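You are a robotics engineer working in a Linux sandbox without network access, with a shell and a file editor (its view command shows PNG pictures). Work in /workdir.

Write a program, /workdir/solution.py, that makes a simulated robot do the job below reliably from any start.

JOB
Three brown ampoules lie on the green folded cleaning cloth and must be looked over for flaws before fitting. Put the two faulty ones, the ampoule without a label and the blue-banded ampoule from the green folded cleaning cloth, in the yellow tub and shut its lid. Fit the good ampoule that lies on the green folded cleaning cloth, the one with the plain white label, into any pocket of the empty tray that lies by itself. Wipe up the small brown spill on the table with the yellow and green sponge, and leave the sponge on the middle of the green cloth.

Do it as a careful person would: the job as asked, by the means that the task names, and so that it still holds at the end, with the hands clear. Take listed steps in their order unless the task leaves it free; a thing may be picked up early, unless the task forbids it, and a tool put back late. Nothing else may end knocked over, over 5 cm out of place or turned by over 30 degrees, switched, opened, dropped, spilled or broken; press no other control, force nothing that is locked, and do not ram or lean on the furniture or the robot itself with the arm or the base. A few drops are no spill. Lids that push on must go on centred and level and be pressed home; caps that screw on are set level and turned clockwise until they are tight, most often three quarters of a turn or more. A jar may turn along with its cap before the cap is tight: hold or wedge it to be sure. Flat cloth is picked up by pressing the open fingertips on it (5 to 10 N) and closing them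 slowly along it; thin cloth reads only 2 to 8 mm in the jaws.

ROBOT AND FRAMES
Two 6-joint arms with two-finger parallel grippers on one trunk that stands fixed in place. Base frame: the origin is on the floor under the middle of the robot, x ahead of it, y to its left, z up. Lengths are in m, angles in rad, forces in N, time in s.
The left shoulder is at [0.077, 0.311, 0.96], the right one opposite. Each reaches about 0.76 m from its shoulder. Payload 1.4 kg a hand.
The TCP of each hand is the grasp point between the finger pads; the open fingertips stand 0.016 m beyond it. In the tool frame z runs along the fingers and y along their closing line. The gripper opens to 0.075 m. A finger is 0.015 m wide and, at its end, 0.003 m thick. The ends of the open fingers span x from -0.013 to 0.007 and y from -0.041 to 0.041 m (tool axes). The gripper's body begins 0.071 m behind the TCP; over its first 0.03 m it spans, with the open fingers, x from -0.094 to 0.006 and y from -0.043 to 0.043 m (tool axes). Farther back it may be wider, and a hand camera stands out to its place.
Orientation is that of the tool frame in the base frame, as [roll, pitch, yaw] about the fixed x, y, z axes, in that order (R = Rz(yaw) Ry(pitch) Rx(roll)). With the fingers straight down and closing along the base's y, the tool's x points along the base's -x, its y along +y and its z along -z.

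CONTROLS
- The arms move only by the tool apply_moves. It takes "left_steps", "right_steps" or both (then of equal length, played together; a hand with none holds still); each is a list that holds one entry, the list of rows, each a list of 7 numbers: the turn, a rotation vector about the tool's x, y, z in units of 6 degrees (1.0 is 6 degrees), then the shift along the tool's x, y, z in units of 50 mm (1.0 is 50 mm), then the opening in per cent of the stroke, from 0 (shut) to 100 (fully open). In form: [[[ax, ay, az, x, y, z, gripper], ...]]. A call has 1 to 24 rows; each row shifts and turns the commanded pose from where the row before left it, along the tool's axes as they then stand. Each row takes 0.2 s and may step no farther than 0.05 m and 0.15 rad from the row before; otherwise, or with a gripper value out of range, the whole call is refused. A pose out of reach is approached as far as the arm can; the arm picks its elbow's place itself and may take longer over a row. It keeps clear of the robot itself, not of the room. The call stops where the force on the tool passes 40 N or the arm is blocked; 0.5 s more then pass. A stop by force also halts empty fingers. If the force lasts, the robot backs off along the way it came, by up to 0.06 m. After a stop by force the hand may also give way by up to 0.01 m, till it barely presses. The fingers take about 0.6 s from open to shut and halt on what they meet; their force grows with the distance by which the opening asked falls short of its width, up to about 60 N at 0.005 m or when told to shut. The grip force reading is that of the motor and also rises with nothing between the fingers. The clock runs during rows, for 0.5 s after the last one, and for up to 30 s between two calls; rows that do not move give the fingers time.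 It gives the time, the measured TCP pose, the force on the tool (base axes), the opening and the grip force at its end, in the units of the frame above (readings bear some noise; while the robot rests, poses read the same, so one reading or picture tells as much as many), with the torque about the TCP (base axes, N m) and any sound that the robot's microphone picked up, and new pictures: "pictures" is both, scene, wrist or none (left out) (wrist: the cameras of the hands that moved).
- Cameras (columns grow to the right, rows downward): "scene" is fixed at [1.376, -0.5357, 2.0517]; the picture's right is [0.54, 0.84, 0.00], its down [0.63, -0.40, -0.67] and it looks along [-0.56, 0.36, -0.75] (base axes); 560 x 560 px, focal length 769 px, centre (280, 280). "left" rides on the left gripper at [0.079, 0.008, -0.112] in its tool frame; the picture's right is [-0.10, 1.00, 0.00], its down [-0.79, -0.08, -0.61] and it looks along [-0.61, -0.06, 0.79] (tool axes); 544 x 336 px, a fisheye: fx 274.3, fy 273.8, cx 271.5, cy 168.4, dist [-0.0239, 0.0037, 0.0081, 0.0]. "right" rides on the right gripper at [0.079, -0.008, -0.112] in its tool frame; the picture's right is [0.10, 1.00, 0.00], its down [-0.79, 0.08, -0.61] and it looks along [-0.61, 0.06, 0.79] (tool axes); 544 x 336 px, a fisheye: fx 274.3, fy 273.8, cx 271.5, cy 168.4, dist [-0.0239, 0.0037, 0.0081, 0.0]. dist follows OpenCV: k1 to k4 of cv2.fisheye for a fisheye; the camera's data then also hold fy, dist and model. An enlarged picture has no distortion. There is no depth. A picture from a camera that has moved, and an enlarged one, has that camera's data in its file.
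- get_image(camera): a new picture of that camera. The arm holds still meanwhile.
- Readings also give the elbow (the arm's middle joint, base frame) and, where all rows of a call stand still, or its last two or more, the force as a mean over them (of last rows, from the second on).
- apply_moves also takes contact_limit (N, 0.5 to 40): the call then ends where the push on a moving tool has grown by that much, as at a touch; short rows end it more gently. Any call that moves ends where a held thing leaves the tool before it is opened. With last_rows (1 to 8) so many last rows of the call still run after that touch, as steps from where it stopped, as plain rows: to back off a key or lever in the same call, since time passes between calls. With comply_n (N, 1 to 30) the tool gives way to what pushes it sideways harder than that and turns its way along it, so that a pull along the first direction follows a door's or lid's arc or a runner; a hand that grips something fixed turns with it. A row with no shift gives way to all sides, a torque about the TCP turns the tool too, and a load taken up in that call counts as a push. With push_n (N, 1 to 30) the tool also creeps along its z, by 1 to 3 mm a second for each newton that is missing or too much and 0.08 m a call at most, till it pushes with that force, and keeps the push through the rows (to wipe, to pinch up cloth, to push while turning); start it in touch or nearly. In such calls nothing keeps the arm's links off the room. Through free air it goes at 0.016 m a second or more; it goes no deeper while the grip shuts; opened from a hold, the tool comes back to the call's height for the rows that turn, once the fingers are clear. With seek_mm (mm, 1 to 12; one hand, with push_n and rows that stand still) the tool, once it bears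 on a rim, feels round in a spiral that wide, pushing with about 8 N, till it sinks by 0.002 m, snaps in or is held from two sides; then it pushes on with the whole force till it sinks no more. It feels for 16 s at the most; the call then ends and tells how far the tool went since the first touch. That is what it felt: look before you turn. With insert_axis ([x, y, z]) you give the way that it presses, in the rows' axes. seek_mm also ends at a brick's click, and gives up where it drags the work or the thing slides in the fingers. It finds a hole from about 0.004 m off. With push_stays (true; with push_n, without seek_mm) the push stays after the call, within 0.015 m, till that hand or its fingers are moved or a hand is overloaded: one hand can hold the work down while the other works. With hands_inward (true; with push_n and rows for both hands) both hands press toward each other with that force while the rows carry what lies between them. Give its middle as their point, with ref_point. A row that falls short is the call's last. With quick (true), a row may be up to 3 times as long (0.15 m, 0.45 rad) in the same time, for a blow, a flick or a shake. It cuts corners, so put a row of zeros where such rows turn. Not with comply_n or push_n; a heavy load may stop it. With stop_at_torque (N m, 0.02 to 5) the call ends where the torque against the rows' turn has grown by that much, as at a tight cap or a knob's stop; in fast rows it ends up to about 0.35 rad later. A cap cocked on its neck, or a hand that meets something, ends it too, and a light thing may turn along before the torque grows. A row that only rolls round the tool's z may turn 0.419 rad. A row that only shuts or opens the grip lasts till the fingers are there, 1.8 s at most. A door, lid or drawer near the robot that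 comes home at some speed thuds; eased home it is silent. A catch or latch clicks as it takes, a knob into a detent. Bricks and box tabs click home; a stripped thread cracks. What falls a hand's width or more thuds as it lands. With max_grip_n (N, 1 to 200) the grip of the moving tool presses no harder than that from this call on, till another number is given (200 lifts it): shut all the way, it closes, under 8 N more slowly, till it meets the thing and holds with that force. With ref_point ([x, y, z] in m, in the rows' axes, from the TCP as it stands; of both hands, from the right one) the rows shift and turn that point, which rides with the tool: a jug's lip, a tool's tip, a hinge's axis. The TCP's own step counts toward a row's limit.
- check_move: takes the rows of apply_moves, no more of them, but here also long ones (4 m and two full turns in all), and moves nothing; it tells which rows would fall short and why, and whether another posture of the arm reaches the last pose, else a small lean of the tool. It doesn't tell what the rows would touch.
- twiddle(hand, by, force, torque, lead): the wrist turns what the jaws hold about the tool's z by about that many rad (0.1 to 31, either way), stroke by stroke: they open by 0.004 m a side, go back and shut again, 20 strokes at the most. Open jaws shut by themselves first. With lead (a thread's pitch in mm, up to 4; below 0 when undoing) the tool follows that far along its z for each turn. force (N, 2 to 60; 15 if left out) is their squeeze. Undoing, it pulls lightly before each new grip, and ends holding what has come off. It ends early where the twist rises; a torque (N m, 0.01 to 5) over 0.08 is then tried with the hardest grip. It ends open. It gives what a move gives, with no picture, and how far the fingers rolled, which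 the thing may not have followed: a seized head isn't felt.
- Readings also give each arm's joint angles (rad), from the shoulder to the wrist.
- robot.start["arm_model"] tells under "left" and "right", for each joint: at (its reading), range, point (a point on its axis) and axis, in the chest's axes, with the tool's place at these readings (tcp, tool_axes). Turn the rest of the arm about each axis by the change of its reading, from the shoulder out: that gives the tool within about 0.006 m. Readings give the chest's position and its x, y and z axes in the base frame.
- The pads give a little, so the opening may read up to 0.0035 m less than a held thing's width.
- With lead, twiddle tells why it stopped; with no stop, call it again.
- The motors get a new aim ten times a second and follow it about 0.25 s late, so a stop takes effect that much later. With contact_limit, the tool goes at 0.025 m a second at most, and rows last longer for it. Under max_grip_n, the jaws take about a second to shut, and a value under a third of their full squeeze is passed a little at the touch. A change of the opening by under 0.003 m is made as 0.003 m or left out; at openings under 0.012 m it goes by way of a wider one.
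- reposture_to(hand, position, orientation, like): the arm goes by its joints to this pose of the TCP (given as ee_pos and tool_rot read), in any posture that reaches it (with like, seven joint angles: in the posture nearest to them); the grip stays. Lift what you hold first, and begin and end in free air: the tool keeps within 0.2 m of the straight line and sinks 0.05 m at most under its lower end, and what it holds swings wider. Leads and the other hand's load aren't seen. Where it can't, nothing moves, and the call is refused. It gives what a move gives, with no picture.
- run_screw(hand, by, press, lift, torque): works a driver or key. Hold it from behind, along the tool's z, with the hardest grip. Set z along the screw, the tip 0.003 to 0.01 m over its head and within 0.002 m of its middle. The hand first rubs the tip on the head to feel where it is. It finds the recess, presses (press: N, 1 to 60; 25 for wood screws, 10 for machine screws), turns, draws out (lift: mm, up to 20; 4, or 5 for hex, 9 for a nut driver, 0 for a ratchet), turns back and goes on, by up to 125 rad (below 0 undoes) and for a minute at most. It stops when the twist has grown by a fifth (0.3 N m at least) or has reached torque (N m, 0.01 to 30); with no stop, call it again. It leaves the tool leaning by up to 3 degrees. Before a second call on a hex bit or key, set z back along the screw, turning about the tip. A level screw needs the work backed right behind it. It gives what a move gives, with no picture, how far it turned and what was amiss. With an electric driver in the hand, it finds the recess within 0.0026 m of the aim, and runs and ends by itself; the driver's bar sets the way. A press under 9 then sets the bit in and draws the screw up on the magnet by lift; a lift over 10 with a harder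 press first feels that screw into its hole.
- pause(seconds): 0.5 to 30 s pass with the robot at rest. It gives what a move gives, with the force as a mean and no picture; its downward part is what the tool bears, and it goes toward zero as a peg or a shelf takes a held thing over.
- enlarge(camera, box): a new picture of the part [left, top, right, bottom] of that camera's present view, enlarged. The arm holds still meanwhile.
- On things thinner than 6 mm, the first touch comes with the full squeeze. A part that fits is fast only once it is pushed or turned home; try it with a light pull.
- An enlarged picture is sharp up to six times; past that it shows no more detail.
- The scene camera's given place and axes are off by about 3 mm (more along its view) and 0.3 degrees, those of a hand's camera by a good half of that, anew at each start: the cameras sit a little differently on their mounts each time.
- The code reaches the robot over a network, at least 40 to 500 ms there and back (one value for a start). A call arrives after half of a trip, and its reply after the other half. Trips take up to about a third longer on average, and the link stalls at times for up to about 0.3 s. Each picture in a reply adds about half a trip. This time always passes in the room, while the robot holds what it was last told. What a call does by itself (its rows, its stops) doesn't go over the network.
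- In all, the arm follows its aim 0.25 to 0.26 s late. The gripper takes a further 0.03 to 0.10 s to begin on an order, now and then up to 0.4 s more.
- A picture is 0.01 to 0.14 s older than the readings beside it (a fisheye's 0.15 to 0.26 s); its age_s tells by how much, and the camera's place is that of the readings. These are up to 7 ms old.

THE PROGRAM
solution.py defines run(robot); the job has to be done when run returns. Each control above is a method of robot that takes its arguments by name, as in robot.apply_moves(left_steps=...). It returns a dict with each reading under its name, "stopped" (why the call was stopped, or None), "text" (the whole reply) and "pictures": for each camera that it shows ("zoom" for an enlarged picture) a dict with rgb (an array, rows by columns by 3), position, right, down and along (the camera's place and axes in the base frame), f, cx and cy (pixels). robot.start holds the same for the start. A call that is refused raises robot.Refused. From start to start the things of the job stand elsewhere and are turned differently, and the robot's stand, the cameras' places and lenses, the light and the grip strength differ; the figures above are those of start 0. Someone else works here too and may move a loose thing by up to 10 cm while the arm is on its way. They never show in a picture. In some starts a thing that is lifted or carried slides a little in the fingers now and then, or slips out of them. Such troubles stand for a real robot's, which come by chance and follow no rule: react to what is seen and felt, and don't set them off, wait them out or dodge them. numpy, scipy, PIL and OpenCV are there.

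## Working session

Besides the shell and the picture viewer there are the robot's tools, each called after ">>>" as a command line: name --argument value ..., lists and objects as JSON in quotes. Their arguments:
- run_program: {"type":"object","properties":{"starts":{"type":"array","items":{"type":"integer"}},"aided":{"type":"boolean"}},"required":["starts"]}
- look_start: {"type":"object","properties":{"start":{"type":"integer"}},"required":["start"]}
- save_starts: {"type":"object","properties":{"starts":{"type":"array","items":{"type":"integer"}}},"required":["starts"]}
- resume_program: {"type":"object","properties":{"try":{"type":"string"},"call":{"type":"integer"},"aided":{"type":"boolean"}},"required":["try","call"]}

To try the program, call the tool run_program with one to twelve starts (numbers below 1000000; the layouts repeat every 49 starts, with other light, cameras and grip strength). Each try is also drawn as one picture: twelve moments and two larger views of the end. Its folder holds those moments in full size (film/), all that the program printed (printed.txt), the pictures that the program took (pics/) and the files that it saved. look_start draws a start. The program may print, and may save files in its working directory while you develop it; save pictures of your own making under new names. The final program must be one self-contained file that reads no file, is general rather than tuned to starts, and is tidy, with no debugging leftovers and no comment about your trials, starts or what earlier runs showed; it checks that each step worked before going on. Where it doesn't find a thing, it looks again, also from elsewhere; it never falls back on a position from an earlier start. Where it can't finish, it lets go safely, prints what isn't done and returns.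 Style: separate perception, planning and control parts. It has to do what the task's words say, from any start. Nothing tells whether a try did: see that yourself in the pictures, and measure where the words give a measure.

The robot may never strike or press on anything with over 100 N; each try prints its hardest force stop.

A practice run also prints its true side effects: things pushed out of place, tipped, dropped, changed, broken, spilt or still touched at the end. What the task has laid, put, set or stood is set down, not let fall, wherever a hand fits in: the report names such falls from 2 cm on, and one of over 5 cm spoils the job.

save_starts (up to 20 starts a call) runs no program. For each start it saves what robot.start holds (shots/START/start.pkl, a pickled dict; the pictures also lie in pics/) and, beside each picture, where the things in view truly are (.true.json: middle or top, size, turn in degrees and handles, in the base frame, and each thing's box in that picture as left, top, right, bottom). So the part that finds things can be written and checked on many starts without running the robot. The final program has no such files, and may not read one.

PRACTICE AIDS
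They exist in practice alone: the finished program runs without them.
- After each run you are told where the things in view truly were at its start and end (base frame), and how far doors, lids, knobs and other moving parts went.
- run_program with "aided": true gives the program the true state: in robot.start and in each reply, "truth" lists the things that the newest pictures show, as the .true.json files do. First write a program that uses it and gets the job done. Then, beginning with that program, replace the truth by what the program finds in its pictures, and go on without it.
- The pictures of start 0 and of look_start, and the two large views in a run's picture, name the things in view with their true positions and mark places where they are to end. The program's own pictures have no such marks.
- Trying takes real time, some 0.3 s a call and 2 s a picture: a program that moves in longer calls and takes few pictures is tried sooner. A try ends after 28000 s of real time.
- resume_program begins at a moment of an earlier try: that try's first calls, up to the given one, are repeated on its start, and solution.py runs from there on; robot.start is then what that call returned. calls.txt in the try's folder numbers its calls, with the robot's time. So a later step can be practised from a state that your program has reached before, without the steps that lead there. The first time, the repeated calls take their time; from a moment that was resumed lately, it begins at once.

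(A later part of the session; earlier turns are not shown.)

```bash
cd /workdir && cat src/d_finding.py src/d_world.py
```

```text
# =============================================================================
# Perception: finding things in a picture and fitting their outlines
# =============================================================================

WORK_AREA = np.array([[0.20, -0.56], [0.80, 0.42]])
NEAR_AREA = np.array([[0.20, -0.45], [0.62, 0.42]])      # where low work within easy reach lies
SYMMETRY = {"cloth": np.pi / 2, "sponge": np.pi, "tray": np.pi, "spill": 0.0, "tub": 2 * np.pi, "ampoule": 2 * np.pi}
SURE_MATCH = {"cloth": 0.6, "sponge": 0.65, "tray": 0.6, "spill": 0.5, "tub": 0.45, "ampoule": 0.55}
AMPOULE_COLOURS = {"cloth": ("on cloth", "green", "not green"),      # ground: inside, around, within the outline
                   "table": ("not wood", "wood", "not wood"), "plastic": ("amber", "not amber", "amber")}


def patches_of(thing, toward=np.zeros(3)):
    """What a thing looks like from afar, to a camera that lies `toward`: (colour, weight, points on one level)."""
    if thing.kind == "sponge" and thing.ground == "cloth":
        walls = rim_of(SPONGE_HALF, 0, 0.003, -0.001)
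        facing = (np.round(walls[:, :2] / SPONGE_HALF * 0.52) @ toward[:2]) >= 0.15 * np.linalg.norm(toward)
        return [*(("not green", 1, walls[facing] + z * UP) for z in (0.004, 0.021)),
                ("green", 1, rim_of(SPONGE_HALF, SPONGE_HEIGHT, 0.003, -0.003)),
                ("green", 1, rim_of(SPONGE_HALF, 0, 0.003, 0.006))]
    if thing.kind == "cloth":
        return [("green", 1, sheet_of(CLOTH_HALF, CLOTH_HEIGHT, 0.005, 0.008)),
                ("not green", 0.4, rim_of(CLOTH_HALF, CLOTH_HEIGHT / 2, 0.003, 0.012))]
    if thing.kind == "sponge":
        return [("green", 1, sheet_of(SPONGE_HALF, SPONGE_HEIGHT, 0.003, 0.003)),
                ("not green", 1, rim_of(SPONGE_HALF, SPONGE_HEIGHT - 0.003, 0.003, 0.008))]
    if thing.kind == "tray":
        return [("plastic", 1, sheet_of(TRAY_HALF, TRAY_HEIGHT, 0.003, 0.003)),
                ("wood", 1, rim_of(TRAY_HALF, TRAY_HEIGHT / 2, 0.003, 0.009))]
    if thing.kind == "spill":
        ring = heading(np.arange(48) * np.pi / 24)
        return [("tea", 1, np.vstack([ring * r for r in (0.004, 0.009, 0.014)])), ("wood", 0.6, ring * 0.034)]
    if thing.kind == "tub":
        across = span(0.005 - LID_HALF_WIDTH, LID_HALF_WIDTH - 0.005, 0.003)
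        lid = [carry(lid_frame(thing.lid), lattice([out], across, [0.002])) for out in (0.02, 0.05, 0.08)]
        return ([("tub", 1, rim_of(TUB_HALF, z, 0.003, -0.005)) for z in (0.006, 0.045, 0.089)]
                + [("lid", 0.5, row) for row in lid])
    inside, around, _ = AMPOULE_COLOURS[thing.ground]
    body = lattice(span(-0.023, 0.002, 0.001), span(-0.0035, 0.0035, 0.001), [0])
    if inside == "amber":
        body = body[np.abs(body[:, 0] + 0.011) > 0.009]          # leaves out the label
    beside = np.vstack([lattice(span(-0.024, 0.002, 0.001), [-0.0085, 0.0085], [0]),
                        lattice(span(0.008, 0.026, 0.001), [-0.0055, 0.0055], [0]),
                        lattice([-0.033, 0.030], span(-0.005, 0.005, 0.001), [0])])
    head = lattice(span(0.008, 0.022, 0.001), [-0.001, 0, 0.001], [0])
    return [(inside, 1, body), (inside, 0.6, head), (around, 1.6, beside)]


def parts_of(thing):
    """A thing's convex parts that have a sharp outline: (colour, corners in the base frame)."""
    parts = []
    if thing.kind == "sponge" and thing.ground != "cloth":
        parts = [("green", block(SPONGE_HALF, SPONGE_HEIGHT - 0.006, SPONGE_HEIGHT, 0.005))]
    elif thing.kind == "tray":
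        parts = [("pale", block(TRAY_HALF, 0.0, TRAY_HEIGHT))]
    elif thing.kind == "tub":
        parts = [("mustard", block(TUB_HALF, 0.0, TUB_HEIGHT)), ("white", lid_corners(thing.lid))]
    elif thing.kind == "ampoule":
        colour = AMPOULE_COLOURS[thing.ground][2]
        parts = [(colour, revolved(AMPOULE_FOOT if colour == "amber" else AMPOULE_BODY)), (colour, revolved(AMPOULE_HEAD))]
    return [(colour, carry(thing.pose, corners)) for colour, corners in parts]


def search(shot, thing, reach=None, count=1, avoid=()):
    """The best matches, as (score, thing), within `reach` of where `thing` lay or else anywhere.

    `avoid` lists (position, radius) of places to leave out.
    """
    cell = 0.0012 if thing.kind == "ampoule" else 0.003
    low, high = NEAR_AREA if thing.kind in ("cloth", "tray", "spill") else WORK_AREA
    if reach is not None:
        low, high = np.clip([thing.position[:2] - reach, thing.position[:2] + reach], low, high)
    patches = patches_of(thing)
    pad = int(max(np.linalg.norm(points[:, :2], axis=1).max() for _, _, points in patches) / cell) + 2
    axes = [np.arange(a - pad * cell, b + (pad + 1) * cell, cell) for a, b in zip(low, high)]
    grid = np.stack(np.meshgrid(*axes, indexing="ij"), axis=-1)
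    views = [shot.top_view(2 * shot.colours[colour] - 1, grid, thing.position[2] + points[0, 2])
             for colour, _, points in patches]
    total, period = sum(weight for _, weight, _ in patches), SYMMETRY[thing.kind]
    best, best_yaw = np.full(grid.shape[:2], -1.0), np.zeros(grid.shape[:2])
    for yaw in thing.yaw + (wrap(np.arange(0, period - 0.01, np.pi / 24), period) if period else np.zeros(1)):
        score, toward = 0, (shot.camera.pose[:3, 3] - thing.position) @ turn(yaw * UP)
        for view, (_, weight, points) in zip(views, patches_of(thing, toward)):
            kernel = np.zeros((2 * pad + 1,) * 2, np.float32)
            np.add.at(kernel, tuple(pad + np.round(points @ turn(yaw * UP)[:2].T / cell).astype(int).T), 1)
            score = score + cv2.filter2D(view, -1, kernel * (weight / total / max(len(points), 1)), borderType=0)
        best_yaw[score > best] = yaw
        best = np.maximum(best, score)
    best[np.any((grid < low - cell) | (grid > high + cell), axis=-1)] = -1
    for position, radius in avoid:
        best[np.linalg.norm(grid - position[:2], axis=-1) < radius] = -1
    found = []
    for _ in range(count):
        index = np.unravel_index(best.argmax(), best.shape)
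        position, yaw = np.append(grid[index], thing.position[2]), best_yaw[index]
        found.append((best[index], replace(thing, position=position, yaw=yaw)))
        best[np.all(np.abs((grid - grid[index]) @ turn(yaw * UP)[:2, :2]) < (0.045, 0.009), axis=-1)] = -1
    return found


def silhouette(camera, pose, corners, count):
    """Samples along a convex part's silhouette: weights on its corners, pixels and outward normals."""
    hull = cv2.convexHull(camera.project(corners, pose).astype(np.float32), returnPoints=False).ravel()
    after = np.roll(hull, -1)
    ends = np.cumsum(np.linalg.norm(corners[after] - corners[hull], axis=1))
    along = np.interp((np.arange(count) + 0.5) / count * ends[-1], np.append(0, ends), np.arange(len(hull) + 1))
    edge, share = along.astype(int), along % 1
    weights = np.zeros((count, len(corners)))
    weights[np.arange(count), hull[edge]] += 1 - share
    weights[np.arange(count), after[edge]] += share
    points = weights @ corners
    pixels = camera.project(points, pose)
    tangent = unit(camera.project(points + 1e-4 * unit(corners[after[edge]] - corners[hull[edge]]), pose) - pixels)
    return weights, pixels, tangent[:, ::-1] * [1, -1]


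def find_edges(shot, colour, pixels, normals, reach):
    """Along each normal, within `reach` pixels: where the colour ends, how clearly, and whether it is in view."""
    offsets = np.arange(-int(reach) - 5, int(reach) + 6, dtype=float)
    track = pixels[:, None] + offsets[:, None] * normals[:, None]
    seen = sample(shot.clear, track) > 0.99
    step = ndimage.correlate1d(sample(shot.colours[colour], track), np.array([1, 1, 1, 0, 0, 0, -1, -1, -1]) / 3)
    step *= ndimage.minimum_filter1d(seen, 7) & (np.abs(offsets) <= reach)
    peak = np.argmax(step * np.exp(-0.5 * (offsets / (reach + 1)) ** 2), axis=1)
    change = np.linalg.norm(np.gradient(sample(shot.tones, track), axis=1) * [1.5, 1.0, 0.3], axis=-1)
    pull = change ** 4 * (np.abs(offsets - offsets[peak, None]) <= 2) + 1e-12 * (offsets == offsets[peak, None])
    return pull @ offsets / pull.sum(axis=1), step[np.arange(len(peak)), peak], seen[:, len(offsets) // 2]


def fit_outline(shot, scene, spread, reaches, count=110):
    """Fit parameters so that the silhouettes lie on the picture's edges.

    `scene(parameters)` gives the camera's pose and the convex parts; the parameters start at zero
    and are expected within `spread`. `reaches` (m) are the ever narrower bands searched for edges.
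    Returns the parameters and, for each part, the share of its visible outline that the picture confirms.
    """
    camera, spread, values = shot.camera, np.asarray(spread), np.zeros(len(spread))
    for reach in (*reaches, reaches[-1]):
        pose, parts = scene(values)
        scale = camera.focal[0] / np.linalg.norm(parts[0][1].mean(axis=0) - pose[:3, 3])
        band = max(reach * scale, 2.0)
        weights, edges = [], []
        for colour, corners in parts:
            mix, pixels, normals = silhouette(camera, pose, corners, count)
            offset, strength, seen = find_edges(shot, colour, pixels, normals, band)
            weights.append(mix)
            edges.append((normals, np.sum(pixels * normals, axis=1) + offset, strength, seen))
        normals, target, strength, seen = (np.concatenate(column) for column in zip(*edges))

        def misfit(trial):
            trial_pose, trial_parts = scene(trial)
            points = np.vstack([mix @ corners for mix, (_, corners) in zip(weights, trial_parts)])
            return np.sum(camera.project(points, trial_pose) * normals, axis=1) - target

        for _ in range(4):
            error = misfit(values)
            slope = np.column_stack([misfit(values + 1e-3 * row) - error for row in np.diag(spread)]) / 1e-3
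            trust = 0.25 * ramp(strength, 0.25, 0.6) / (1 + (error / (0.35 * band)) ** 2) ** 2
            trust *= min(1.0, (reaches[-1] * scale + 2) / band) ** 2
            values = values - spread * np.linalg.solve(slope.T @ (trust[:, None] * slope) + np.eye(len(spread)),
                                                       slope.T @ (trust * error) + values / spread)
    confirmed = ((strength > 0.3) & (np.abs(misfit(values)) < 0.6 * band)).reshape(-1, count).sum(axis=1)
    return values, confirmed / np.maximum(seen.reshape(-1, count).sum(axis=1), count / 2)


def refine(shot, things):
    """Fit things that lie level, and with them the slant of the hand that took the picture.

    Returns the fitted things, how well the picture confirms each, and the slant.
    """
    fine = things[0].kind == "ampoule"

    def moved(values):
        return [replace(thing, position=thing.position + [x, y, 0], yaw=thing.yaw + yaw, lid=thing.lid + lid)
                for thing, (x, y, yaw, lid) in zip(things, values[3:].reshape(-1, 4))]

    def scene(values):
        return shot.pose_with(shot.slant + values[:3]), [part for thing in moved(values) for part in parts_of(thing)]

    spread = ([0.01, 0.01, 0.004] if fine else [0.04, 0.04, 0.005]) + [0.02, 0.02, 0.2, 0.1] * len(things)
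    reaches = (0.003, 0.002, 0.001, 0.0006) if fine else (0.012, 0.008, 0.004, 0.002, 0.0012)
    values, confirmed = fit_outline(shot, scene, spread, reaches)
    ends = np.cumsum([len(parts_of(thing)) for thing in things])
    return moved(values), [share.mean() for share in np.split(confirmed, ends[:-1])], shot.slant + values[:3]


def lid_angle(shot, tub):
    """The opening at which the lid of a located tub covers the most white and the least else."""
    evidence = (2 * shot.colours["white"] - 1) * shot.clear
    face = (0.1 * shot.camera.focal[0] / np.linalg.norm(tub.position + 0.1 * UP - shot.camera.pose[:3, 3])) ** 2

    def score(angle):
        outline = shot.camera.project(carry(tub.pose, lid_corners(angle))).round().astype(np.int32)
        covered = cv2.fillConvexPoly(np.zeros_like(evidence), cv2.convexHull(outline), 1)
        return np.sum(evidence * covered) / face - 0.04 * abs(angle - tub.lid)

    return max(np.radians(np.arange(0, 126, 4)), key=score)


def read_label(shot, ampoule):
    """'bare', 'blue' or 'plain', from the colours along the side of the body that faces the camera."""
    facing = unit((shot.camera.pose[:3, 3] - ampoule.position) @ ampoule.pose[:3, :3] * [0, 1, 1])
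    around = turn(span(-0.9, 0.9, 0.1)[:, None] * [1, 0, 0]) @ facing * AMPOULE_RADIUS
    along = span(-0.024, -0.004, 0.0004)
    pixels = shot.camera.project(carry(ampoule.pose, along[:, None, None] * [1, 0, 0] + around))
    band = ndimage.uniform_filter1d(sample(shot.colours["blue"], pixels).mean(axis=1), 4).max()
    paper = sample(shot.colours["paper"], pixels)[along > -0.015].mean()
    return "blue" if band > 0.4 else "plain" if paper > 0.45 else "bare"


def fit_held(shot, held):
    """Fit the pose, in the tool's axes, of a labelled ampoule between the fingers."""
    parts = [("amber", revolved(AMPOULE_FOOT)), ("dark", revolved(AMPOULE_HEAD))]

    def moved(pose, values):
        return frame(pose[:3, 3] + values[..., :3], turn(values[..., 3:] * [0, 1, 0]) @ pose[:3, :3])

    trials = moved(held, lattice(span(-0.012, 0.012, 0.001), span(-0.002, 0.002, 0.001), span(-0.006, 0.006, 0.0015),
                                 span(-0.45, 0.45, 0.075)))
    score = 0
    for (colour, corners), weight in zip(parts, (1.0, 0.8)):
        mix, _, normals = silhouette(shot.camera, shot.mount, carry(held, corners), 32)
        pixels = shot.camera.project(carry(trials, mix @ corners), shot.mount)
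        for side in (1, -1):
            shown = sample(shot.colours[colour], pixels - side * 0.006 * shot.camera.focal[0] * normals)
            score = score + side * weight * shown.mean(axis=1)
    best = trials[np.argmax(score)]

    def scene(values):
        return shot.mount, [(colour, carry(moved(best, values), corners)) for colour, corners in parts]

    values, confirmed = fit_outline(shot, scene, [0.003, 0.002, 0.003, 0.1], (0.0015, 0.001, 0.0005))
    return moved(best, values), confirmed.mean()


# =============================================================================
# Perception: what is known of the things
# =============================================================================

NAMES = ("cloth", "tub", "tray", "sponge", "spill")
LID_OPEN = np.radians(120)


class World:
    """The things by name, kept up to date from pictures. Ampoules go by their labels."""

    def __init__(self):
        self.things = {}

    def covers(self, name, point, margin=0.0):
        """Whether a point lies over the cloth, the tray or the tub."""
        half = {"cloth": CLOTH_HALF, "tray": TRAY_HALF, "tub": TUB_HALF}[name]
        return name in self.things and np.all(np.abs(carry(np.linalg.inv(self.things[name].pose), point))[:2] < np.add(half, margin))

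    def _match(self, shot, name, guess, reach):
        """The best match for a thing as (score, thing); the sponge may lie on the table or on the cloth."""
        cloth = self.things.get("cloth")
        if name != "sponge" or cloth is None:
            return search(shot, guess, reach)[0]
        on_table = replace(guess, position=np.append(guess.position[:2], TABLE_Z), ground="table")
        matches = search(shot, on_table, reach, avoid=[(cloth.position, 0.1)])
        if reach and self.covers("cloth", guess.position, 0.06):
            on_cloth = replace(guess, position=cloth.position + CLOTH_HEIGHT * UP, ground="cloth")
            matches += search(shot, on_cloth, 0.07)
        return max(matches, key=lambda match: match[0])

    def sight(self, shot, guesses, reach, lid_moved=False):
        """Find and fit things near their guesses. Returns those that the picture confirms; sets the shot's slant."""
        matches = {name: self._match(shot, name, guess, reach) for name, guess in guesses.items()}
        if lid_moved and "tub" in matches:
            tub = matches["tub"][1]
            matches["tub"] = self._match(shot, "tub", replace(tub, lid=lid_angle(shot, tub)), reach)
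        matches = {name: match for name, match in matches.items() if match[0] > SURE_MATCH[match[1].kind]}
        found = {name: thing for name, (_, thing) in matches.items() if not parts_of(thing)}
        sharp = [name for name in matches if name not in found]
        if sharp:
            fitted, qualities, slant = refine(shot, [matches[name][1] for name in sharp])
            good = {name: thing for name, thing, quality in zip(sharp, fitted, qualities)
                    if quality > 0.35 and quality + matches[name][0] > 1.15}
            if good and shot.wrist is not None:
                before = shot.camera.project([thing.position for thing in found.values()] or np.zeros((0, 3)))
                shot.take_slant(slant)
                found = {name: replace(thing, position=shot.camera.cast(pixel, thing.position[2]))
                         for (name, thing), pixel in zip(found.items(), before)}
            found.update(good)
        if "tray" in found:                 # the pockets' wide ends face the robot
            found["tray"] = replace(found["tray"], yaw=wrap(found["tray"].yaw, np.pi))
        return found

    def survey(self, shot, names):
        """Search a whole picture for things. Returns the names that are still missing."""
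        missing = []
        for name in names:
            guess = self.things.get(name) or Thing(name, TABLE_Z * UP, lid=LID_OPEN)
            found = self.sight(shot, {name: guess}, None)
            self.things.update(found)
            missing += [name] * (not found)
        return missing

    def observe(self, shot, target=None, lid_moved=False):
        """Bring the things near a hand's camera up to date. Returns the names that were seen."""
        camera = shot.camera
        guesses = {name: thing for name, thing in self.things.items() if name in NAMES and (name == target or (
            np.linalg.norm(thing.position - camera.pose[:3, 3]) < 0.4 and camera.sees(camera.project(thing.position), 20)))}
        found = self.sight(shot, guesses, 0.12, lid_moved)
        self.things.update(found)
        return set(found)

    def notice_moves(self, shot):
        """Take over from the fixed camera what has clearly been moved."""
        for name in NAMES[:-1]:
            if name in self.things:
                thing = self.sight(shot, {name: self.things[name]}, 0.14).get(name)
                if thing and np.linalg.norm(thing.position - self.things[name].position) > 0.035:
                    self.things[name] = thing

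    def observe_ampoules(self, shot, near, reach, wanted):
        """Find the ampoules around a place and read their labels. Returns whether `wanted` is among them."""
        levels = [("cloth", CLOTH_HEIGHT, None), ("table", 0.0, None), ("plastic", TRAY_HEIGHT - 0.004, "tray")]
        if self.things["tub"].lid < 0.2:
            levels.append(("plastic", TUB_HEIGHT + LID_THICKNESS, "tub"))
        for ground, height, support in levels:
            guess = Thing("ampoule", np.append(near[:2], TABLE_Z + height + AMPOULE_RADIUS), ground=ground)
            matches = [thing for score, thing in search(shot, guess, reach, 3)
                       if score > SURE_MATCH["ampoule"] and (support is None or self.covers(support, thing.position, 0.005))]
            if matches:
                fitted, qualities, slant = refine(shot, matches)
                shot.take_slant(slant)
                seen = {read_label(shot, thing): thing for thing, quality in zip(fitted[::-1], qualities[::-1]) if quality > 0.3}
                self.things.update(seen if ground == "cloth" else {label: seen[label] for label in seen if label == wanted})
                if wanted in seen:
                    return True
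        return False

    def free_places(self, shot, radius, name):
        """Places on bare wood, as rows of x, y, z, with `radius` of room around them."""
        cell = 0.005
        grid = np.stack(np.meshgrid(*(np.arange(a, b, cell) for a, b in NEAR_AREA.T), indexing="ij"), axis=-1)
        bare = shot.top_view(shot.colours["wood"], grid, TABLE_Z) > 0.4
        room = cell * ndimage.distance_transform_edt(np.pad(ndimage.binary_closing(bare), 1))[1:-1, 1:-1]
        places = grid[::3, ::3][room[::3, ::3] > radius]
        if "spill" in self.things and name != "spill":
            places = places[np.linalg.norm(places - self.things["spill"].position[:2], axis=1) > radius + 0.03]
        return np.column_stack([places, np.full(len(places), TABLE_Z)])


def spill_left(shot, spill):
    """The area of the spill that a picture still shows, its middle, and whether its place is in plain view."""
    cell = 0.0015
    grid = spill.position[:2] + np.stack(np.meshgrid(*[np.arange(-0.06, 0.06, cell)] * 2, indexing="ij"), axis=-1)
    stain = ndimage.binary_opening(shot.top_view(shot.colours["tea"], grid, TABLE_Z) > 0.5, iterations=2)
    plain = (shot.top_view(shot.colours["wood"], grid, TABLE_Z) > 0.3) | stain
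    in_view = plain[np.linalg.norm(grid - spill.position[:2], axis=-1) < 0.035].mean() > 0.9
    middle = np.append(grid[stain].mean(axis=0), TABLE_Z) if stain.any() else spill.position
    return stain.sum() * cell ** 2, middle, in_view
```

```bash
cd /workdir && cat src/e_planning.py
```

```text
# =============================================================================
# Planning: reach, clearance and routes
# =============================================================================

JAWS = {"ampoule": 0.028, "sponge": STROKE}        # opening for the approach
TUB_JAWS = 0.019
HOVER = 0.055
ROOMY = 0.032                                      # clearance kept on the way between places
SEAT_SLOPE, SEAT_DEPTH = np.radians(16), 0.0025    # an ampoule goes into its pocket foot first
WIPE_STROKE = 0.03


@dataclass(frozen=True)
class Plan:
    """Key poses of an action. `held` is the pose, in the tool's axes, that a grasped thing will have."""
    cost: float = np.inf
    poses: np.ndarray = None
    held: np.ndarray = None

    def __bool__(self):
        return bool(np.isfinite(self.cost))


def boxes_of(thing):
    """A thing as boxes: (pose, half sizes)."""
    def box(half, low, high, x=0.0, y=0.0, parent=np.eye(4)):
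        return thing.pose @ parent @ frame([x, y, (low + high) / 2]), np.array([*half, (high - low) / 2])

    if thing.kind == "tub":
        (x, y), wall, lid = TUB_HALF, TUB_WALL / 2, lid_frame(thing.lid)
        return ([box((wall, y), 0, TUB_HEIGHT, x=side * (x - wall)) for side in (1, -1)]
                + [box((x, wall), 0, TUB_HEIGHT, y=side * (y - wall)) for side in (1, -1)]
                + [box((length / 2, half_width), 0, LID_THICKNESS, x=length / 2, parent=lid)
                   for length, half_width in ((LID_LENGTH, LID_HALF_WIDTH), (TAB_LENGTH, TAB_HALF_WIDTH))])
    sizes = {"cloth": (CLOTH_HALF, 0, CLOTH_HEIGHT), "sponge": (SPONGE_HALF, 0, SPONGE_HEIGHT),
             "tray": (TRAY_HALF, 0, TRAY_HEIGHT), "ampoule": ((0.025, AMPOULE_RADIUS), -AMPOULE_RADIUS, AMPOULE_RADIUS)}
    return [box(*sizes[thing.kind])] if thing.kind in sizes else []


def skin_of(kind):
    """Points on a thing that can be carried, in its own axes."""
    if kind == "sponge":
        return np.vstack([rim_of(SPONGE_HALF, z, 0.015) for z in (0, SPONGE_HEIGHT)])
    return revolved([(-0.025, 0.005), (-0.012, 0.005), (0.0, 0.005), (0.012, 0.003), (0.025, 0.002)], 4)


def hull_of(opening, kind=None, held=None):
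    """The hand and its load as rows of x, y, z (tool axes), radius, and 1 for the parts that do the touching."""
    def balls(points, radius, front=0):
        points = np.asarray(points, float)
        doubt = 0.05 * np.linalg.norm(points - TIP_IN_TOOL, axis=1) * (1 - front)     # the tilt is never exact
        return np.column_stack([points, radius + doubt, np.full(len(points), front)])

    rows = [balls(finger_points(side, opening, 0.01), 0.0, 1) for side in (1, -1)]
    rows += [balls(palm_points(0.025), 0.002), balls(lattice([-0.044], [0], [-0.11, -0.14, -0.166]), 0.031),
             balls(lattice([-0.086], [-0.02, 0.02], [-0.098]), 0.014),
             balls(lattice(span(-0.01, 0.06, 0.018), [0], [-0.117]), 0.014), balls([[0.085, 0, -0.12]], 0.024)]
    if kind:
        rows.append(balls(carry(held, skin_of(kind)), 0.0, 1))
    return np.vstack(rows)


class Planner:
    """Plans for one arm, among the things as they are known."""

    FURNITURE = [("table", frame([0.72, 0.0, TABLE_Z - 0.1]), np.array([0.48, 1.0, 0.1])),
                 ("shelf", frame([0.03, 0.0, 0.895]), np.array([0.13, 0.5, 0.025]))]
    CLUTTER = 0.012         # extra height above the table for all but the fingers and their load

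    def __init__(self, hand, slant, things):
        self.hand, self.slant, self.things = hand, slant, things
        self.boxes = self.FURNITURE + [(name, *box) for name, thing in things.items() for box in boxes_of(thing)]

    def joints(self, poses):
        return solve_arm(self.hand, true_pose(poses, -self.slant))

    def strain(self, poses):
        """A cost for nearing the joints' limits; infinite out of reach."""
        margin = joint_margin(self.joints(poses))
        return np.where(margin < 0, np.inf, 12 * np.maximum(0.3 - margin, 0) ** 2)

    def gaps(self, points):
        """For each box, its name and the points' signed distances from it."""
        points = points.astype(np.float32)
        for name, pose, half in self.boxes:
            axes = pose[:3, :3].astype(np.float32)
            x, y, z = (np.abs(points @ axes[:, k] - float(pose[:3, 3] @ axes[:, k])) - float(half[k]) for k in range(3))
            outside = np.sqrt(np.maximum(x, 0) ** 2 + np.maximum(y, 0) ** 2 + np.maximum(z, 0) ** 2)
            yield name, outside + np.minimum(np.maximum(np.maximum(x, y), z), 0)

    def clearance(self, poses, hull, touching=()):
        """The arm's least distance from anything; fingers and load may meet what `touching` names."""
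        flat = poses.reshape(-1, 4, 4)
        elbow, knuckle, across, _ = arm_links(self.hand, solve_arm(self.hand, flat))
        arm = np.stack([knuckle, 0.7 * knuckle + 0.3 * elbow, carry(flat, WRIST_IN_TOOL) - 0.055 * across], axis=1)
        radius, front = np.append(hull[:, 3], [0.05, 0.045, 0.045]), np.append(hull[:, 4], [0, 0, 0])
        least = np.full(len(flat), np.inf)
        for name, gap in self.gaps(np.concatenate([carry(flat, hull[:, :3]), arm], axis=1)):
            allowance = radius + self.CLUTTER * (1 - front) * (name == "table") - front * (name in touching)
            least = np.minimum(least, (gap - allowance.astype(np.float32)).min(axis=1))
        return least.reshape(poses.shape[:-2])

    def cheapest(self, poses, costs, hull, wanted, touching=(), least=0.004):
        """Of candidates (each a row of key poses), the index and the full cost of the best."""
        costs = costs + self.strain(poses).max(axis=1)
        chosen, best = 0, np.inf
        for batch in np.array_split(np.argsort(costs), len(costs) // 40 + 1):
            if costs[batch[0]] >= best:
                break
            gap = self.clearance(poses[batch], hull, touching).min(axis=1)
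            total = costs[batch] + np.where(gap < least, np.inf, 4 * np.maximum(1 - gap / wanted, 0) ** 2)
            if total.min() < best:
                chosen, best = batch[total.argmin()], total.min()
        return chosen, best

    def best_of(self, poses, *demands, **options):
        chosen, cost = self.cheapest(poses, *demands, **options)
        return Plan(cost, poses[chosen])

    def sweep(self, start, goal, step):
        """Poses from start (left out) to goal with every joint turning evenly."""
        first, last = self.joints(start), self.joints(goal)
        distance, angle = gap_between(start, goal)
        count = int(np.ceil(max(1.15 * distance / step, angle / 0.11, np.abs(last - first).max() / 0.13, 1)))
        joints = first + np.arange(1, count + 1)[:, None] / count * (last - first)
        return true_pose(arm_links(self.hand, joints)[3], self.slant)

    def route(self, start, goal, hull, step):
        """The shortest way that draws out, swings over and goes in with room to spare; None if there is none."""
        def ways_out(pose):
            ways = [shifted(pose, rise * UP - back * pose[:3, 2])
                    for rise in (0, 0.025, 0.055, 0.1, 0.15, 0.2) for back in (0, 0.035, 0.08)]
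            return [pose] + [way for way in ways[1:] if np.isfinite(self.strain(way))]

        def length(corners):
            return np.linalg.norm(np.diff(tip_of(np.array([start, *corners, goal])), axis=0), axis=1) @ [1.2, 1, 1.2]

        end_gaps = self.clearance(np.array([start, goal]), hull)
        best, least_lack = None, 0.7 * ROOMY
        for out, over in sorted(((a, b) for a in ways_out(start) for b in ways_out(goal)), key=length):
            path = np.concatenate([line_between(start, out, step)[:None if out is not start else 0],
                                   self.sweep(out, over, step),
                                   line_between(over, goal, step)[:None if over is not goal else 0]])
            dense = np.concatenate([path, (path + np.concatenate([[start], path[:-1]])) / 2])
            away = np.linalg.norm(tip_of(dense)[:, None] - tip_of(np.array([start, goal])), axis=-1)
            gap = self.clearance(dense, hull)
            lack = np.max(np.minimum(ROOMY, (end_gaps + 0.25 * away).min(axis=1)) - gap)
            if lack < least_lack and gap.min() > min(0.004, end_gaps.min() - 0.002):
                best, least_lack = path, lack
                if lack < 0.002:
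                    break
        return best


# =============================================================================
# Planning: the poses for each action
# =============================================================================

def raised(poses, *heights):
    """For each pose, a row of key poses at these heights above it."""
    return np.stack([shifted(poses, np.multiply.outer(height, UP)) for height in heights], axis=-3)


def plan_view(planner, point, distance, hull, target=None, yaw=None, aside=False):
    """A pose from which the hand's camera looks down on a point, past the fingers and past other things.

    With `aside` the point appears beside a bulky load.
    """
    ahead = bearing(planner.hand, point)
    turns, tilts, scales, sides = lattice(np.radians(np.arange(-90, 91, 15)), np.radians(np.arange(-5, 56, 6)),
                                          [1, 1.25], [-0.6, 0.6] if aside else [0]).T
    lens, aim = np.array([0.079, 0, -0.112]), unit(np.array([-0.42, 0, 0.91]) + sides[:, None] * [0, 1, 0])
    rotations = tool_rotation(ahead + turns, tilts)
    poses = frame(point - np.einsum("nij,nj->ni", rotations, lens + distance * scales[:, None] * aim), rotations)
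    sight = point + np.linspace(0.1, 0.8, 12)[:, None, None] * (carry(poses, lens) - point)
    hidden = sum(ramp(-gap.min(axis=0), -0.035, 0) for name, gap in planner.gaps(sight) if name == "tub" != target)
    costs = 2 * np.abs(tilts - 0.1) + np.abs(wrap(ahead + turns - (ahead if yaw is None else yaw))) + scales + hidden
    return planner.best_of(poses[:, None], costs, hull, 0.045, least=0.02)


def grasp_choices(thing):
    """Ways to grip a thing: tool poses, the thing's pose in the hand once the jaws have aligned it, and costs."""
    if thing.kind == "ampoule":
        flip, twist, tilt, lean, along = lattice([0, 180], span(-30, 30, 10), span(6, 42, 6), [-8, 0, 8], [-0.005]).T
        height, costs = -AMPOULE_RADIUS, np.abs(tilt - 12) / 25 + (twist / 18) ** 2 + (lean / 8) ** 2
    else:
        flip, twist, tilt, lean, along = lattice([0, 180], span(-12, 12, 6), span(0, 48, 6), span(-16, 16, 4),
                                                 span(-0.02, 0.02, 0.01)).T
        height = 0.011 + STROKE / 2 * np.abs(np.sin(np.radians(lean))) * 0.5
        costs = np.abs(tilt - 18) / 30 + (twist / 9) ** 2 + (lean / 9) ** 2 + (along / 0.018) ** 2
    flip, twist, tilt, lean = np.radians([flip, twist, tilt, lean])
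    points = carry(thing.pose, np.stack(np.broadcast_arrays(along, 0.0, height), axis=-1))
    aligned = tool_pose(points, tool_rotation(thing.yaw + flip, tilt))
    return tool_pose(points, tool_rotation(thing.yaw + flip + twist, tilt, lean)), np.linalg.inv(aligned) @ thing.pose, costs


def plan_grasp(planner, name, purpose):
    """The grasp that is best together with what follows; `purpose(planner, held)` is the cost of that."""
    thing = planner.things[name]
    poses, helds, costs = grasp_choices(thing)
    keys, hull = raised(poses, HOVER, HOVER / 2, 0), hull_of(JAWS[thing.kind])
    touching = ("table", "cloth", name) + ("tray", "tub") * (thing.ground == "plastic")
    later = Planner(planner.hand, planner.slant, {key: other for key, other in planner.things.items() if key != name})
    floor = costs + planner.strain(keys).max(axis=1)
    rough = np.column_stack([helds[:, 0, 0] / 0.02, helds[:, 2, 0] / 0.02, helds[:, 0, 3] / 0.006]).round()
    groups = np.unique(rough, axis=0, return_inverse=True)[1].ravel()
    best = Plan()
    for group in sorted(set(groups), key=lambda g: floor[groups == g].min()):
        members = np.flatnonzero(groups == group)
        if floor[members].min() >= best.cost - 0.2:
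            break
        chosen, cost = planner.cheapest(keys[members], costs[members], hull, 0.015, touching)
        if cost < best.cost:
            held = helds[members[chosen]]
            best = min(best, Plan(cost + purpose(later, held), keys[members[chosen]], held), key=lambda plan: plan.cost)
    return best


def plan_tub_release(planner, held):
    """Poses above the tub and as deep inside it as the hand fits with its ampoule."""
    tub, hull = planner.things["tub"], hull_of(TUB_JAWS, "ampoule", held)
    turns, tilts, leans, depths = lattice(np.radians(span(-75, 75, 15)), np.radians(span(0, 80, 10)),
                                          np.radians([-20, 0, 20]), span(-0.015, 0.069, 0.012)).T
    rotations = tool_rotation(bearing(planner.hand, tub.position) + turns - tub.yaw, tilts, leans)
    points = (hull[:, :3] - TIP_IN_TOOL) @ np.swapaxes(rotations, 1, 2)
    inside = (points[..., 2] - depths[:, None] < 0.008) & (hull[:, 4] > 0)
    inside[:, -len(skin_of("ampoule")):] = True
    room = np.subtract(TUB_HALF, TUB_WALL)
    low = -room - np.where(inside[..., None], points[..., :2], np.inf).min(axis=1)
    high = room - np.where(inside[..., None], points[..., :2], -np.inf).max(axis=1)
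    spare, middle = (high - low) / 2, (high + low) / 2
    toward = unit((SHOULDER_AXIS[planner.hand] - tub.position) @ tub.pose[:3, :2])
    places = np.concatenate([middle + share * np.maximum(spare - 0.012, 0) * np.clip(2 * toward, -1, 1) for share in (0, 1)])
    rotations, depths, lowest = (np.concatenate([values] * 2) for values in (rotations, depths, points[..., 2][:, hull[:, 4] > 0].min(axis=1)))
    poses = tub.pose @ tool_pose(np.column_stack([places, TUB_HEIGHT - depths]), rotations)
    fall = TUB_HEIGHT - depths + lowest - TUB_WALL
    costs = np.tile(np.where(spare.min(axis=1) < 0.008, np.inf, np.abs(leans) + 0.3 * np.abs(turns)), 2)
    costs = costs + np.maximum(fall - 0.02, 0) / 0.025 + np.where(fall < 0.01, np.inf, 0) + np.repeat([0, 0.3], len(turns))
    rise = np.maximum(depths - lowest + 0.022, 0)
    return planner.best_of(raised(poses, rise, rise / 2, 0 * rise), costs, hull, 0.014)


def plan_lid_push(planner, goal):
    """Shut fingertips that come in behind the lid and lead it round its hinge to the angle `goal`."""
    tub, hull = planner.things["tub"], hull_of(0.0)
    yaws, tilts, leans = lattice(np.radians(span(-100, 100, 12.5)), np.radians(span(0, 80, 10)), np.radians(span(-60, 60, 20))).T
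    rotations = tool_rotation(bearing(planner.hand, tub.position) + yaws, tilts, leans)
    index, out, aside = lattice(np.arange(len(yaws)), [0.054, 0.068], [-0.034, -0.017, 0, 0.017, 0.034]).T
    index, fingers = index.astype(int), hull[hull[:, 4] > 0, :3] - TIP_IN_TOOL

    def pushing(angle, chosen, gap=0.0):
        """Poses that just touch the lid at an angle, and how far the touch is from being square."""
        lid = tub.pose @ lid_frame(angle)
        x, y, z = np.moveaxis(fingers @ np.swapaxes(rotations[index[chosen]], 1, 2) @ lid[:3, :3], -1, 0)
        on_lid = (x + out[chosen, None] < TAB_LENGTH) & (np.abs(y + aside[chosen, None]) < LID_HALF_WIDTH + 0.004)
        on_lid &= (x + out[chosen, None] < LID_LENGTH + 0.004) | (np.abs(y + aside[chosen, None]) < TAB_HALF_WIDTH + 0.008)
        lead = np.where(on_lid, -z, 0)
        tips = np.column_stack([out[chosen], aside[chosen], LID_THICKNESS + lead.max(axis=1) + gap])
        return tool_pose(carry(lid, tips), rotations[index[chosen]]), (lead / (np.hypot(x, y) + 0.012)).max(axis=1)

    usable = np.flatnonzero(np.isfinite(planner.strain(
        tool_pose(carry(tub.pose @ lid_frame(tub.lid), np.column_stack([out, aside, 0 * out])), rotations[index]))))
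    if not len(usable):
        return Plan()
    behind = pushing(tub.lid, usable, 0.018)[0]
    arc, slips = zip(*(pushing(angle, usable) for angle in np.linspace(tub.lid, goal, 4)))
    poses = np.stack([shifted(behind, -0.045 * behind[:, :3, 2]), behind, *arc], axis=1)
    costs = 6 * np.max(slips, axis=0) ** 2 + (aside[usable] / 0.04) ** 2 + (0.068 - out[usable]) / 0.03
    costs += (0.4 * np.abs(yaws) + 0.5 * np.abs(leans) + (1.5 if goal == 0 else 0.3) * tilts)[index[usable]]
    swung = Planner(planner.hand, planner.slant, {**planner.things, "tub": replace(tub, lid=0.0)})
    order = np.argsort(costs + planner.strain(poses).max(axis=1))[:600]
    entry = planner.clearance(poses[order, :2], hull).min(axis=1)
    costs = costs[order] + np.where(entry < 0.008, np.inf, 4 * np.maximum(1 - entry / 0.016, 0) ** 2)
    chosen, cost = swung.cheapest(poses[order, 2:5], costs + planner.strain(poses[order]).max(axis=1), hull, 0.015)
    best = usable[order[chosen:chosen + 1]]
    arc = [pushing(angle, best)[0][0] for angle in span(tub.lid, goal, 0.12)]
    return Plan(cost, np.array([*poses[order[chosen], :2], *arc]))


def seat_pose(tray, pocket, along=0.0, slope=SEAT_SLOPE):
    """An ampoule that slopes down into a pocket with its foot just inside."""
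    height = TRAY_HEIGHT - SEAT_DEPTH + 0.0239 * np.sin(slope) + 0.005 * np.cos(slope)
    return tray.pose @ frame([along, pocket, height], turn([0, -slope, 0]))


def choose_pocket(planner, held):
    """The pocket that the arm serves most easily, and the cost of that."""
    if held[0, 0] > 0:                      # the foot has to point at the camera
        return None, np.inf
    poses = np.array([seat_pose(planner.things["tray"], pocket) for pocket in POCKETS]) @ np.linalg.inv(held)
    chosen, cost = planner.cheapest(raised(poses, 0.03, 0), (POCKETS / 0.06) ** 2, hull_of(0.016, "ampoule", held),
                                    0.02, ("table", "tray"))
    return POCKETS[chosen], cost


def plan_wipe(planner, held):
    """Poses above the spill, on it, and at both ends of a stroke across it."""
    spill, turns = planner.things["spill"], np.radians(span(-105, 105, 15))
    yaws = bearing(planner.hand, spill.position) + turns + np.pi * (held[0, 0] > 0)
    poses = frame(spill.position, turn(yaws[:, None] * UP)) @ np.linalg.inv(held)
    strokes = WIPE_STROKE * heading(yaws + np.pi / 2)
    keys = np.stack([shifted(poses, 0.035 * UP), poses, shifted(poses, strokes), shifted(poses, -strokes)], axis=1)
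    return planner.best_of(keys, 0.4 * np.abs(turns), hull_of(0.04, "sponge", held), 0.025, ("table",))


def plan_laying(planner, kind, held, places, yaw=None):
    """Poses above and at the first-rate one of `places` (rows of x, y, z, cost), the thing turned near `yaw`."""
    index, yaws, slopes = lattice(np.arange(len(places)), np.radians(np.arange(0, 360, 15)), np.radians([-10, -5, 0, 5, 10])).T
    places = np.asarray(places)[index.astype(int)]
    rotations = turn(yaws[:, None] * UP) @ turn(slopes[:, None] * [0, 1, 0])
    lift = 0.04 * np.abs(slopes) if kind == "sponge" else AMPOULE_RADIUS + 0.02 * np.abs(slopes)
    poses = frame(places[:, :3] + lift[:, None] * UP, rotations) @ np.linalg.inv(held)
    costs = places[:, 3] + 6 * np.abs(slopes) + 0.3 * np.abs(planner.joints(poses)[:, 5])
    if yaw is not None:
        costs += 2 * np.abs(wrap(yaws - yaw, SYMMETRY[kind]))
    return planner.best_of(raised(poses, 0.035, 0), costs, hull_of(JAWS[kind], kind, held), 0.02, ("table", "cloth"))
```

```bash
cd /workdir && cat src/f_control.py && cat tools/debug.py && cat tools/lib.py tools/vis.py build.sh
```

```text
# =============================================================================
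# Control: moving the arms and taking pictures
# =============================================================================

JOINT_FRICTION = np.array([0.003, 0.013, 0.010, 0.006, 0.005, 0.005])      # rad of command lost to friction


class Trouble(Exception):
    """A step did not go as planned."""


class Slipped(Trouble):
    """The load has left the fingers."""


class Link:
    """The connection to the robot, with its newest reading and the sounds heard since they were last asked for."""

    def __init__(self, robot):
        self.robot, self.reading, self.sounds = robot, dict(robot.start), ""

    def call(self, name, **arguments):
        try:
            reply = getattr(self.robot, name)(**arguments)
        except self.robot.Refused as refusal:
            raise Trouble(f"the robot refused a call ({refusal})") from refusal
        if "left_ee_pos" in reply:
            self.reading = reply
        self.sounds += " ".join(line for line in reply["text"].splitlines() if "heard" in line)
        return reply

    def heard(self, sound):
        sounds, self.sounds = self.sounds, ""
        return sound in sounds

    def scene(self):
        return Shot(self.call("get_image", camera="scene")["pictures"]["scene"])


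class Arm:
    """One arm. It takes and gives true poses; `slant` tells how far its readings were last seen to be off."""

    def __init__(self, link, hand):
        self.link, self.hand, self.slant = link, hand, np.zeros(3)
        self.aim, self.aim_known = self.reading, True       # the robot's commanded pose, tracked row by row
        self.width = self.opening                           # the commanded opening
        self.load = None                                    # (name, kind, pose in the tool's axes)
        self.fisheye = Camera(link.reading["pictures"][hand])
        self.mount = np.linalg.inv(self.reading) @ self.fisheye.pose

    @property
    def reading(self):
        values = self.link.reading
        return frame(values[self.hand + "_ee_pos"], Rotation.from_euler("xyz", values[self.hand + "_tool_rot"]).as_matrix())

    @property
    def pose(self):
        return true_pose(self.reading, self.slant)

    @property
    def opening(self):
        return self.link.reading[self.hand + "_opening"]

    @property
    def hull(self):
        return hull_of(max(self.opening, 0.0), *(self.load[1:] if self.load else ()))

    def holds(self, kind):
        low, high = {"ampoule": (0.006, 0.0135), "sponge": (0.012, 0.068)}[kind]
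        return low < self.opening < high

    def _send(self, aims, **options):
        """Play commanded poses as rows. Returns whether all of them were within reach."""
        percent = float(np.clip(100 * self.width / STROKE, 0, 100))
        for first in range(0, len(aims), 24):
            chain = np.array([self.aim, *aims[first:first + 24]])
            steps = np.linalg.inv(chain[:-1]) @ chain[1:]
            rows = np.column_stack([np.degrees(turn_of(steps[:, :3, :3])) / 6, steps[:, :3, 3] / 0.05, [percent] * len(steps)])
            reply = self.link.call("apply_moves", **{self.hand + "_steps": [rows.tolist()]}, **options)
            short = any("out of reach" in key for key in reply)
            self.aim = self.reading if reply["stopped"] or short else chain[-1]
            self.aim_known &= not (reply["stopped"] or short)
            if self.load and ("left the tool" in (reply["stopped"] or "") or not self.holds(self.load[1])):
                raise Slipped(f"the {self.load[1]} slipped from the fingers")
            if reply["stopped"]:
                raise Trouble(f"the {self.hand} arm was stopped ({reply['stopped']})")
            if short:
                return False
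        return True

    def follow(self, poses):
        """Lead the tool through poses, aiming each joint beyond them by what friction will take."""
        start = now = solve_arm(self.hand, self.reading)
        slack = solve_arm(self.hand, self.aim) - now
        limit = np.clip(np.abs(slack), JOINT_FRICTION, 1.8 * JOINT_FRICTION)
        low, high = np.where(slack < 0, -limit, -JOINT_FRICTION), np.where(slack > 0, limit, JOINT_FRICTION)
        aims = [self.aim]
        for joints in solve_arm(self.hand, true_pose(np.asarray(poses), -self.slant)):
            slack, now = np.clip(slack + 8 * (joints - now), low, high), joints
            aims.extend(line_between(aims[-1], arm_links(self.hand, joints + slack)[3], 0.04, 0.14))
        known = self.aim_known
        reached = self._send(aims[1:])
        if reached and not known and np.abs(now - start).max() > 0.1:
            self.aim, self.aim_known = arm_links(self.hand, solve_arm(self.hand, self.reading) + slack)[3], True
        return reached

    def move(self, goal, step=0.015):
        return self.follow(line_between(self.pose, goal, step))

    def settle(self, goal, tolerance=0.0015, tries=3):
        """Move straight to a pose and correct until the fingertips read within the tolerance."""
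        for _ in range(tries):
            if np.linalg.norm(tip_of(self.pose) - tip_of(goal)) < tolerance and gap_between(self.pose, goal)[1] < 0.03:
                break
            self.move(goal, 0.01)

    def lower(self, start, depth, lag=0.004, step=0.003, until=lambda: False):
        """Feel down from a pose until the tool trails by `lag`. Returns whether it met something."""
        for drop in span(step, depth, step):
            goal = shifted(start, -drop * UP)
            self.follow([goal])
            if until() or (tip_of(self.pose) - tip_of(goal))[2] > lag:
                return True
        return False

    def grip(self, width, force=None):
        """Set the jaws, waiting until they are there."""
        self.width = width
        self._send([self.aim], **({} if force is None else {"max_grip_n": force}))

    def release(self, width):
        self.load = None
        self.grip(width)

    def look(self, point=None, radius=None, masked=True):
        """A picture from the hand's camera: the whole of it, or enlarged to show `radius` around a point."""
        self.link.call("pause", seconds=0.5)
        if point is None:
            picture = self.link.call("get_image", camera=self.hand)["pictures"][self.hand]
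        else:
            lens, size = self.pose @ self.mount, self.fisheye.size
            half = min(self.fisheye.focal[0] * np.arctan(radius / np.linalg.norm(point - lens[:3, 3])), size[1] / 2 - 1)
            centre = np.clip(self.fisheye.project(point, lens), half, size - half - 1)
            box = [int(edge) for edge in (*(centre - half), *(centre + half))]
            picture = self.link.call("enlarge", camera=self.hand, box=box)["pictures"]["zoom"]
        own = [finger_points(side, self.opening, 0.02) for side in (1, -1)] + [palm_points(0.02)]
        if self.load:
            own.append(carry(self.load[2], 1.1 * skin_of(self.load[1])))
        shot = Shot(picture, self.reading, [carry(self.reading, points) for points in own] if masked else ())
        shot.take_slant(self.slant)
        return shot


# ---- development wrapper (never part of the final file)
import pickle, time as _time, traceback
np.set_printoptions(precision=4, suppress=True, linewidth=170)
LOG = []; STATE = {'tag': '', 'truth': None, 'calls': 0}
_DBG = open('debug.txt', 'w')
def dbg(*a): print(f"[{STATE['calls']:3d}]", *a, file=_DBG, flush=True)
_call = Link.call
def call(self, name, **kw):
    r = _call(self, name, **kw); STATE['calls'] += 1
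    if r.get('truth'): STATE['truth'] = r['truth']
    extra = [l[:140] for l in r['text'].split('\n') if 'heard' in l or 'out of reach' in l]
    if r.get('stopped') or extra: dbg('   !', r.get('stopped') or '', extra)
    return r
Link.call = call
_shot = Shot.__init__
def shot_init(self, picture, wrist=None, hiding=()):
    _shot(self, picture, wrist, hiding); self.index = len(LOG)
    p = dict(picture); p['rgb'] = cv2.imencode('.png', picture['rgb'])[1]
    LOG.append(dict(tag=STATE['tag'], pic=p, wrist=wrist, hiding=hiding, truth=STATE['truth'], call=STATE['calls']))
Shot.__init__ = shot_init
_slant = Shot.take_slant
def take_slant(self, s):
    LOG[self.index].setdefault('slant', s); _slant(self, s)
Shot.take_slant = take_slant
def fmt(v):
    if isinstance(v, Thing): return f"{v.kind}{(v.position*1000).round().astype(int).tolist()} y{np.degrees(v.yaw):.0f}" + (f" lid{np.degrees(v.lid):.0f}" if v.kind == 'tub' else '')
    if isinstance(v, Arm): return v.hand[0].upper()
    if isinstance(v, Shot): return f"#{v.index}"
    if isinstance(v, Plan): return f"Plan({v.cost:.1f})"
    if isinstance(v, np.ndarray) and v.shape == (4, 4): return f"tip{(tip_of(v)*1000).round().astype(int).tolist()} t{np.degrees(np.arccos(np.clip(-v[2,2],-1,1))):.0f}"
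    if isinstance(v, np.ndarray): return str((v*1000).round(1).tolist()) if v.size < 5 else 'arr'
    if isinstance(v, dict): return '{' + ', '.join(fmt(x) for x in v.values()) + '}'
    if isinstance(v, (list, tuple)): return '(' + ', '.join(fmt(x) for x in v) + ')'
    if isinstance(v, (float, np.floating)): return f"{v:.3g}"
    if callable(v) or isinstance(v, (World, Worker, Planner)): return ''
    return str(v)
def trace(owner, name, enter=False, args=True, after=None):
    f = getattr(owner, name) if owner else globals()[name]
    def g(*a, **k):
        text = name + ' ' + (' '.join(filter(None, map(fmt, a))) if args else ' '.join(fmt(x) for x in a if isinstance(x, (Shot, Arm, str))))
        if enter: STATE['tag'] = name; dbg('>', text)
        if a and isinstance(a[0], Shot) or len(a) > 1 and isinstance(a[1], Shot):
            LOG[next(x for x in a if isinstance(x, Shot)).index].setdefault('uses', []).append((name, [dict(x.things) if isinstance(x, World) else x for x in a if not isinstance(x, Shot)]))
        r = f(*a, **k)
        if not enter: dbg('   ', text, '->', fmt(r), after(*a) if after else '')
        return r
    if owner: setattr(owner, name, g)
    else: globals()[name] = g
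for n in ('take_stock', 'discard', 'shut_lid', 'push_lid', 'fit_good_ampoule', 'check_seat', 'wipe', 'rest_sponge', 'pick', 'lay', 'lay_aside', 'inspect', 'find_ampoule', 'survey', 'recover'):
    if hasattr(Job, n): trace(Job, n, True)
def true_seat(job, *a):
    T = STATE['truth'] or []; am = [t for t in T if t['name'] == 'ampoule' and t['centre'][0] < 0.62]; tr = [t for t in T if t['name'] == 'empty ampoule tray' and 'centre' in t]
    arm = a[0]; est = carry(np.linalg.inv(job.things['tray'].pose), (arm.pose @ arm.load[2])[:3, 3]); h = arm.load[2]
    s = f"est {fmt(est)} held {fmt(h[:3,3])} {np.degrees(np.arctan2(-h[2,0],-h[0,0])):.0f}"
    return s + (f" TRUE {fmt(np.subtract(am[0]['centre'], [*tr[0]['centre'][:2], 0.72]))} tilt {am[0]['tilt']} yaw {am[0]['yaw']} {tr[0]['yaw']}" if am and tr else '')
trace(Job, 'seat_error', after=true_seat); trace(Job, 'tub_is_below'); trace(Job, 'go', after=lambda job, arm, goal: fmt(tip_of(arm.pose) - tip_of(goal)))
trace(Arm, 'lower', after=lambda arm, *a: fmt(arm.pose) + f" F{arm.link.reading[arm.hand+'_wrist_force']}"); trace(Arm, 'grip', after=lambda arm, *a: arm.opening)
trace(World, 'sight', args=False); trace(World, 'observe_ampoules', args=False, after=lambda w, *a: fmt({k: v for k, v in w.things.items() if v.kind == 'ampoule'}))
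_refine = refine
def refine(shot, things):
    r = _refine(shot, things); LOG[shot.index].setdefault('fits', []).append((things, r)); dbg('      refine', fmt(shot), [t.kind for t in things], fmt(r[1]), fmt(r[2])); return r
trace(None, 'spill_left', args=False)
_print = print
def print(*a, **k):
    _print(*a, **k)
    if 'file' not in k: dbg('PRINT', *a)
def run(robot):
    t0 = _time.time()
    try: Job(robot).run()
    finally:
        dbg('cpu', _time.process_time(), 'wall', _time.time() - t0)
        def plain(v):
            if isinstance(v, Thing): return ('Thing', v.kind, v.position, v.yaw, v.lid, v.ground)
            if isinstance(v, dict): return {k: plain(x) for k, x in v.items()}
            if isinstance(v, (list, tuple)): return type(v)(plain(x) for x in v)
            return v
        pickle.dump(plain(LOG), open('log.pkl', 'wb'))
import glob,pickle,json,sys
sys.path.insert(0,'/workdir/tools')
for f in sorted(glob.glob('/workdir/src/*.py')): exec(compile(open(f).read(),f,'exec'))
from sheet import sheet
from layouts import layout,from_truth
np.set_printoptions(precision=4,suppress=True,linewidth=170)
def start(i): return pickle.load(open(f'/workdir/shots/{i}/start.pkl','rb'))
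exec(open('/workdir/tools/vis.py').read())
def draw(shot,rgb,parts,pose=None,col=(0,0,255)):
    im=np.ascontiguousarray(rgb[...,::-1])
    for c,k in parts:
        w,p,n=silhouette(shot.camera,pose if pose is not None else shot.camera.pose,k,90)
        for q in p:
            if abs(q).max()<2000: cv2.circle(im,tuple((q*16).round().astype(int)),12,col,-1,cv2.LINE_AA,4)
    return im
def hiding(W,op): return [carry(W,p) for p in (finger_points(1,op,0.01),finger_points(-1,op,0.01),palm_points(0.02)[:, :])]
def rpose(r,h): return frame(r[h+'_ee_pos'],Rotation.from_euler('xyz',r[h+'_tool_rot']).as_matrix())
def shot_of(pic,cam,r):
    if cam=='scene': return Shot(pic)
    W=rpose(r,cam); return Shot(pic,W,hiding(W,r[cam+'_opening']))
#!/bin/sh
cd /workdir
if [ "$1" = final ]; then cat src/*.py > solution.py; else cat src/*.py tools/debug.py $2 > solution.py; fi
python3 -c "import ast;ast.parse(open('solution.py').read())" && wc -l solution.py
```

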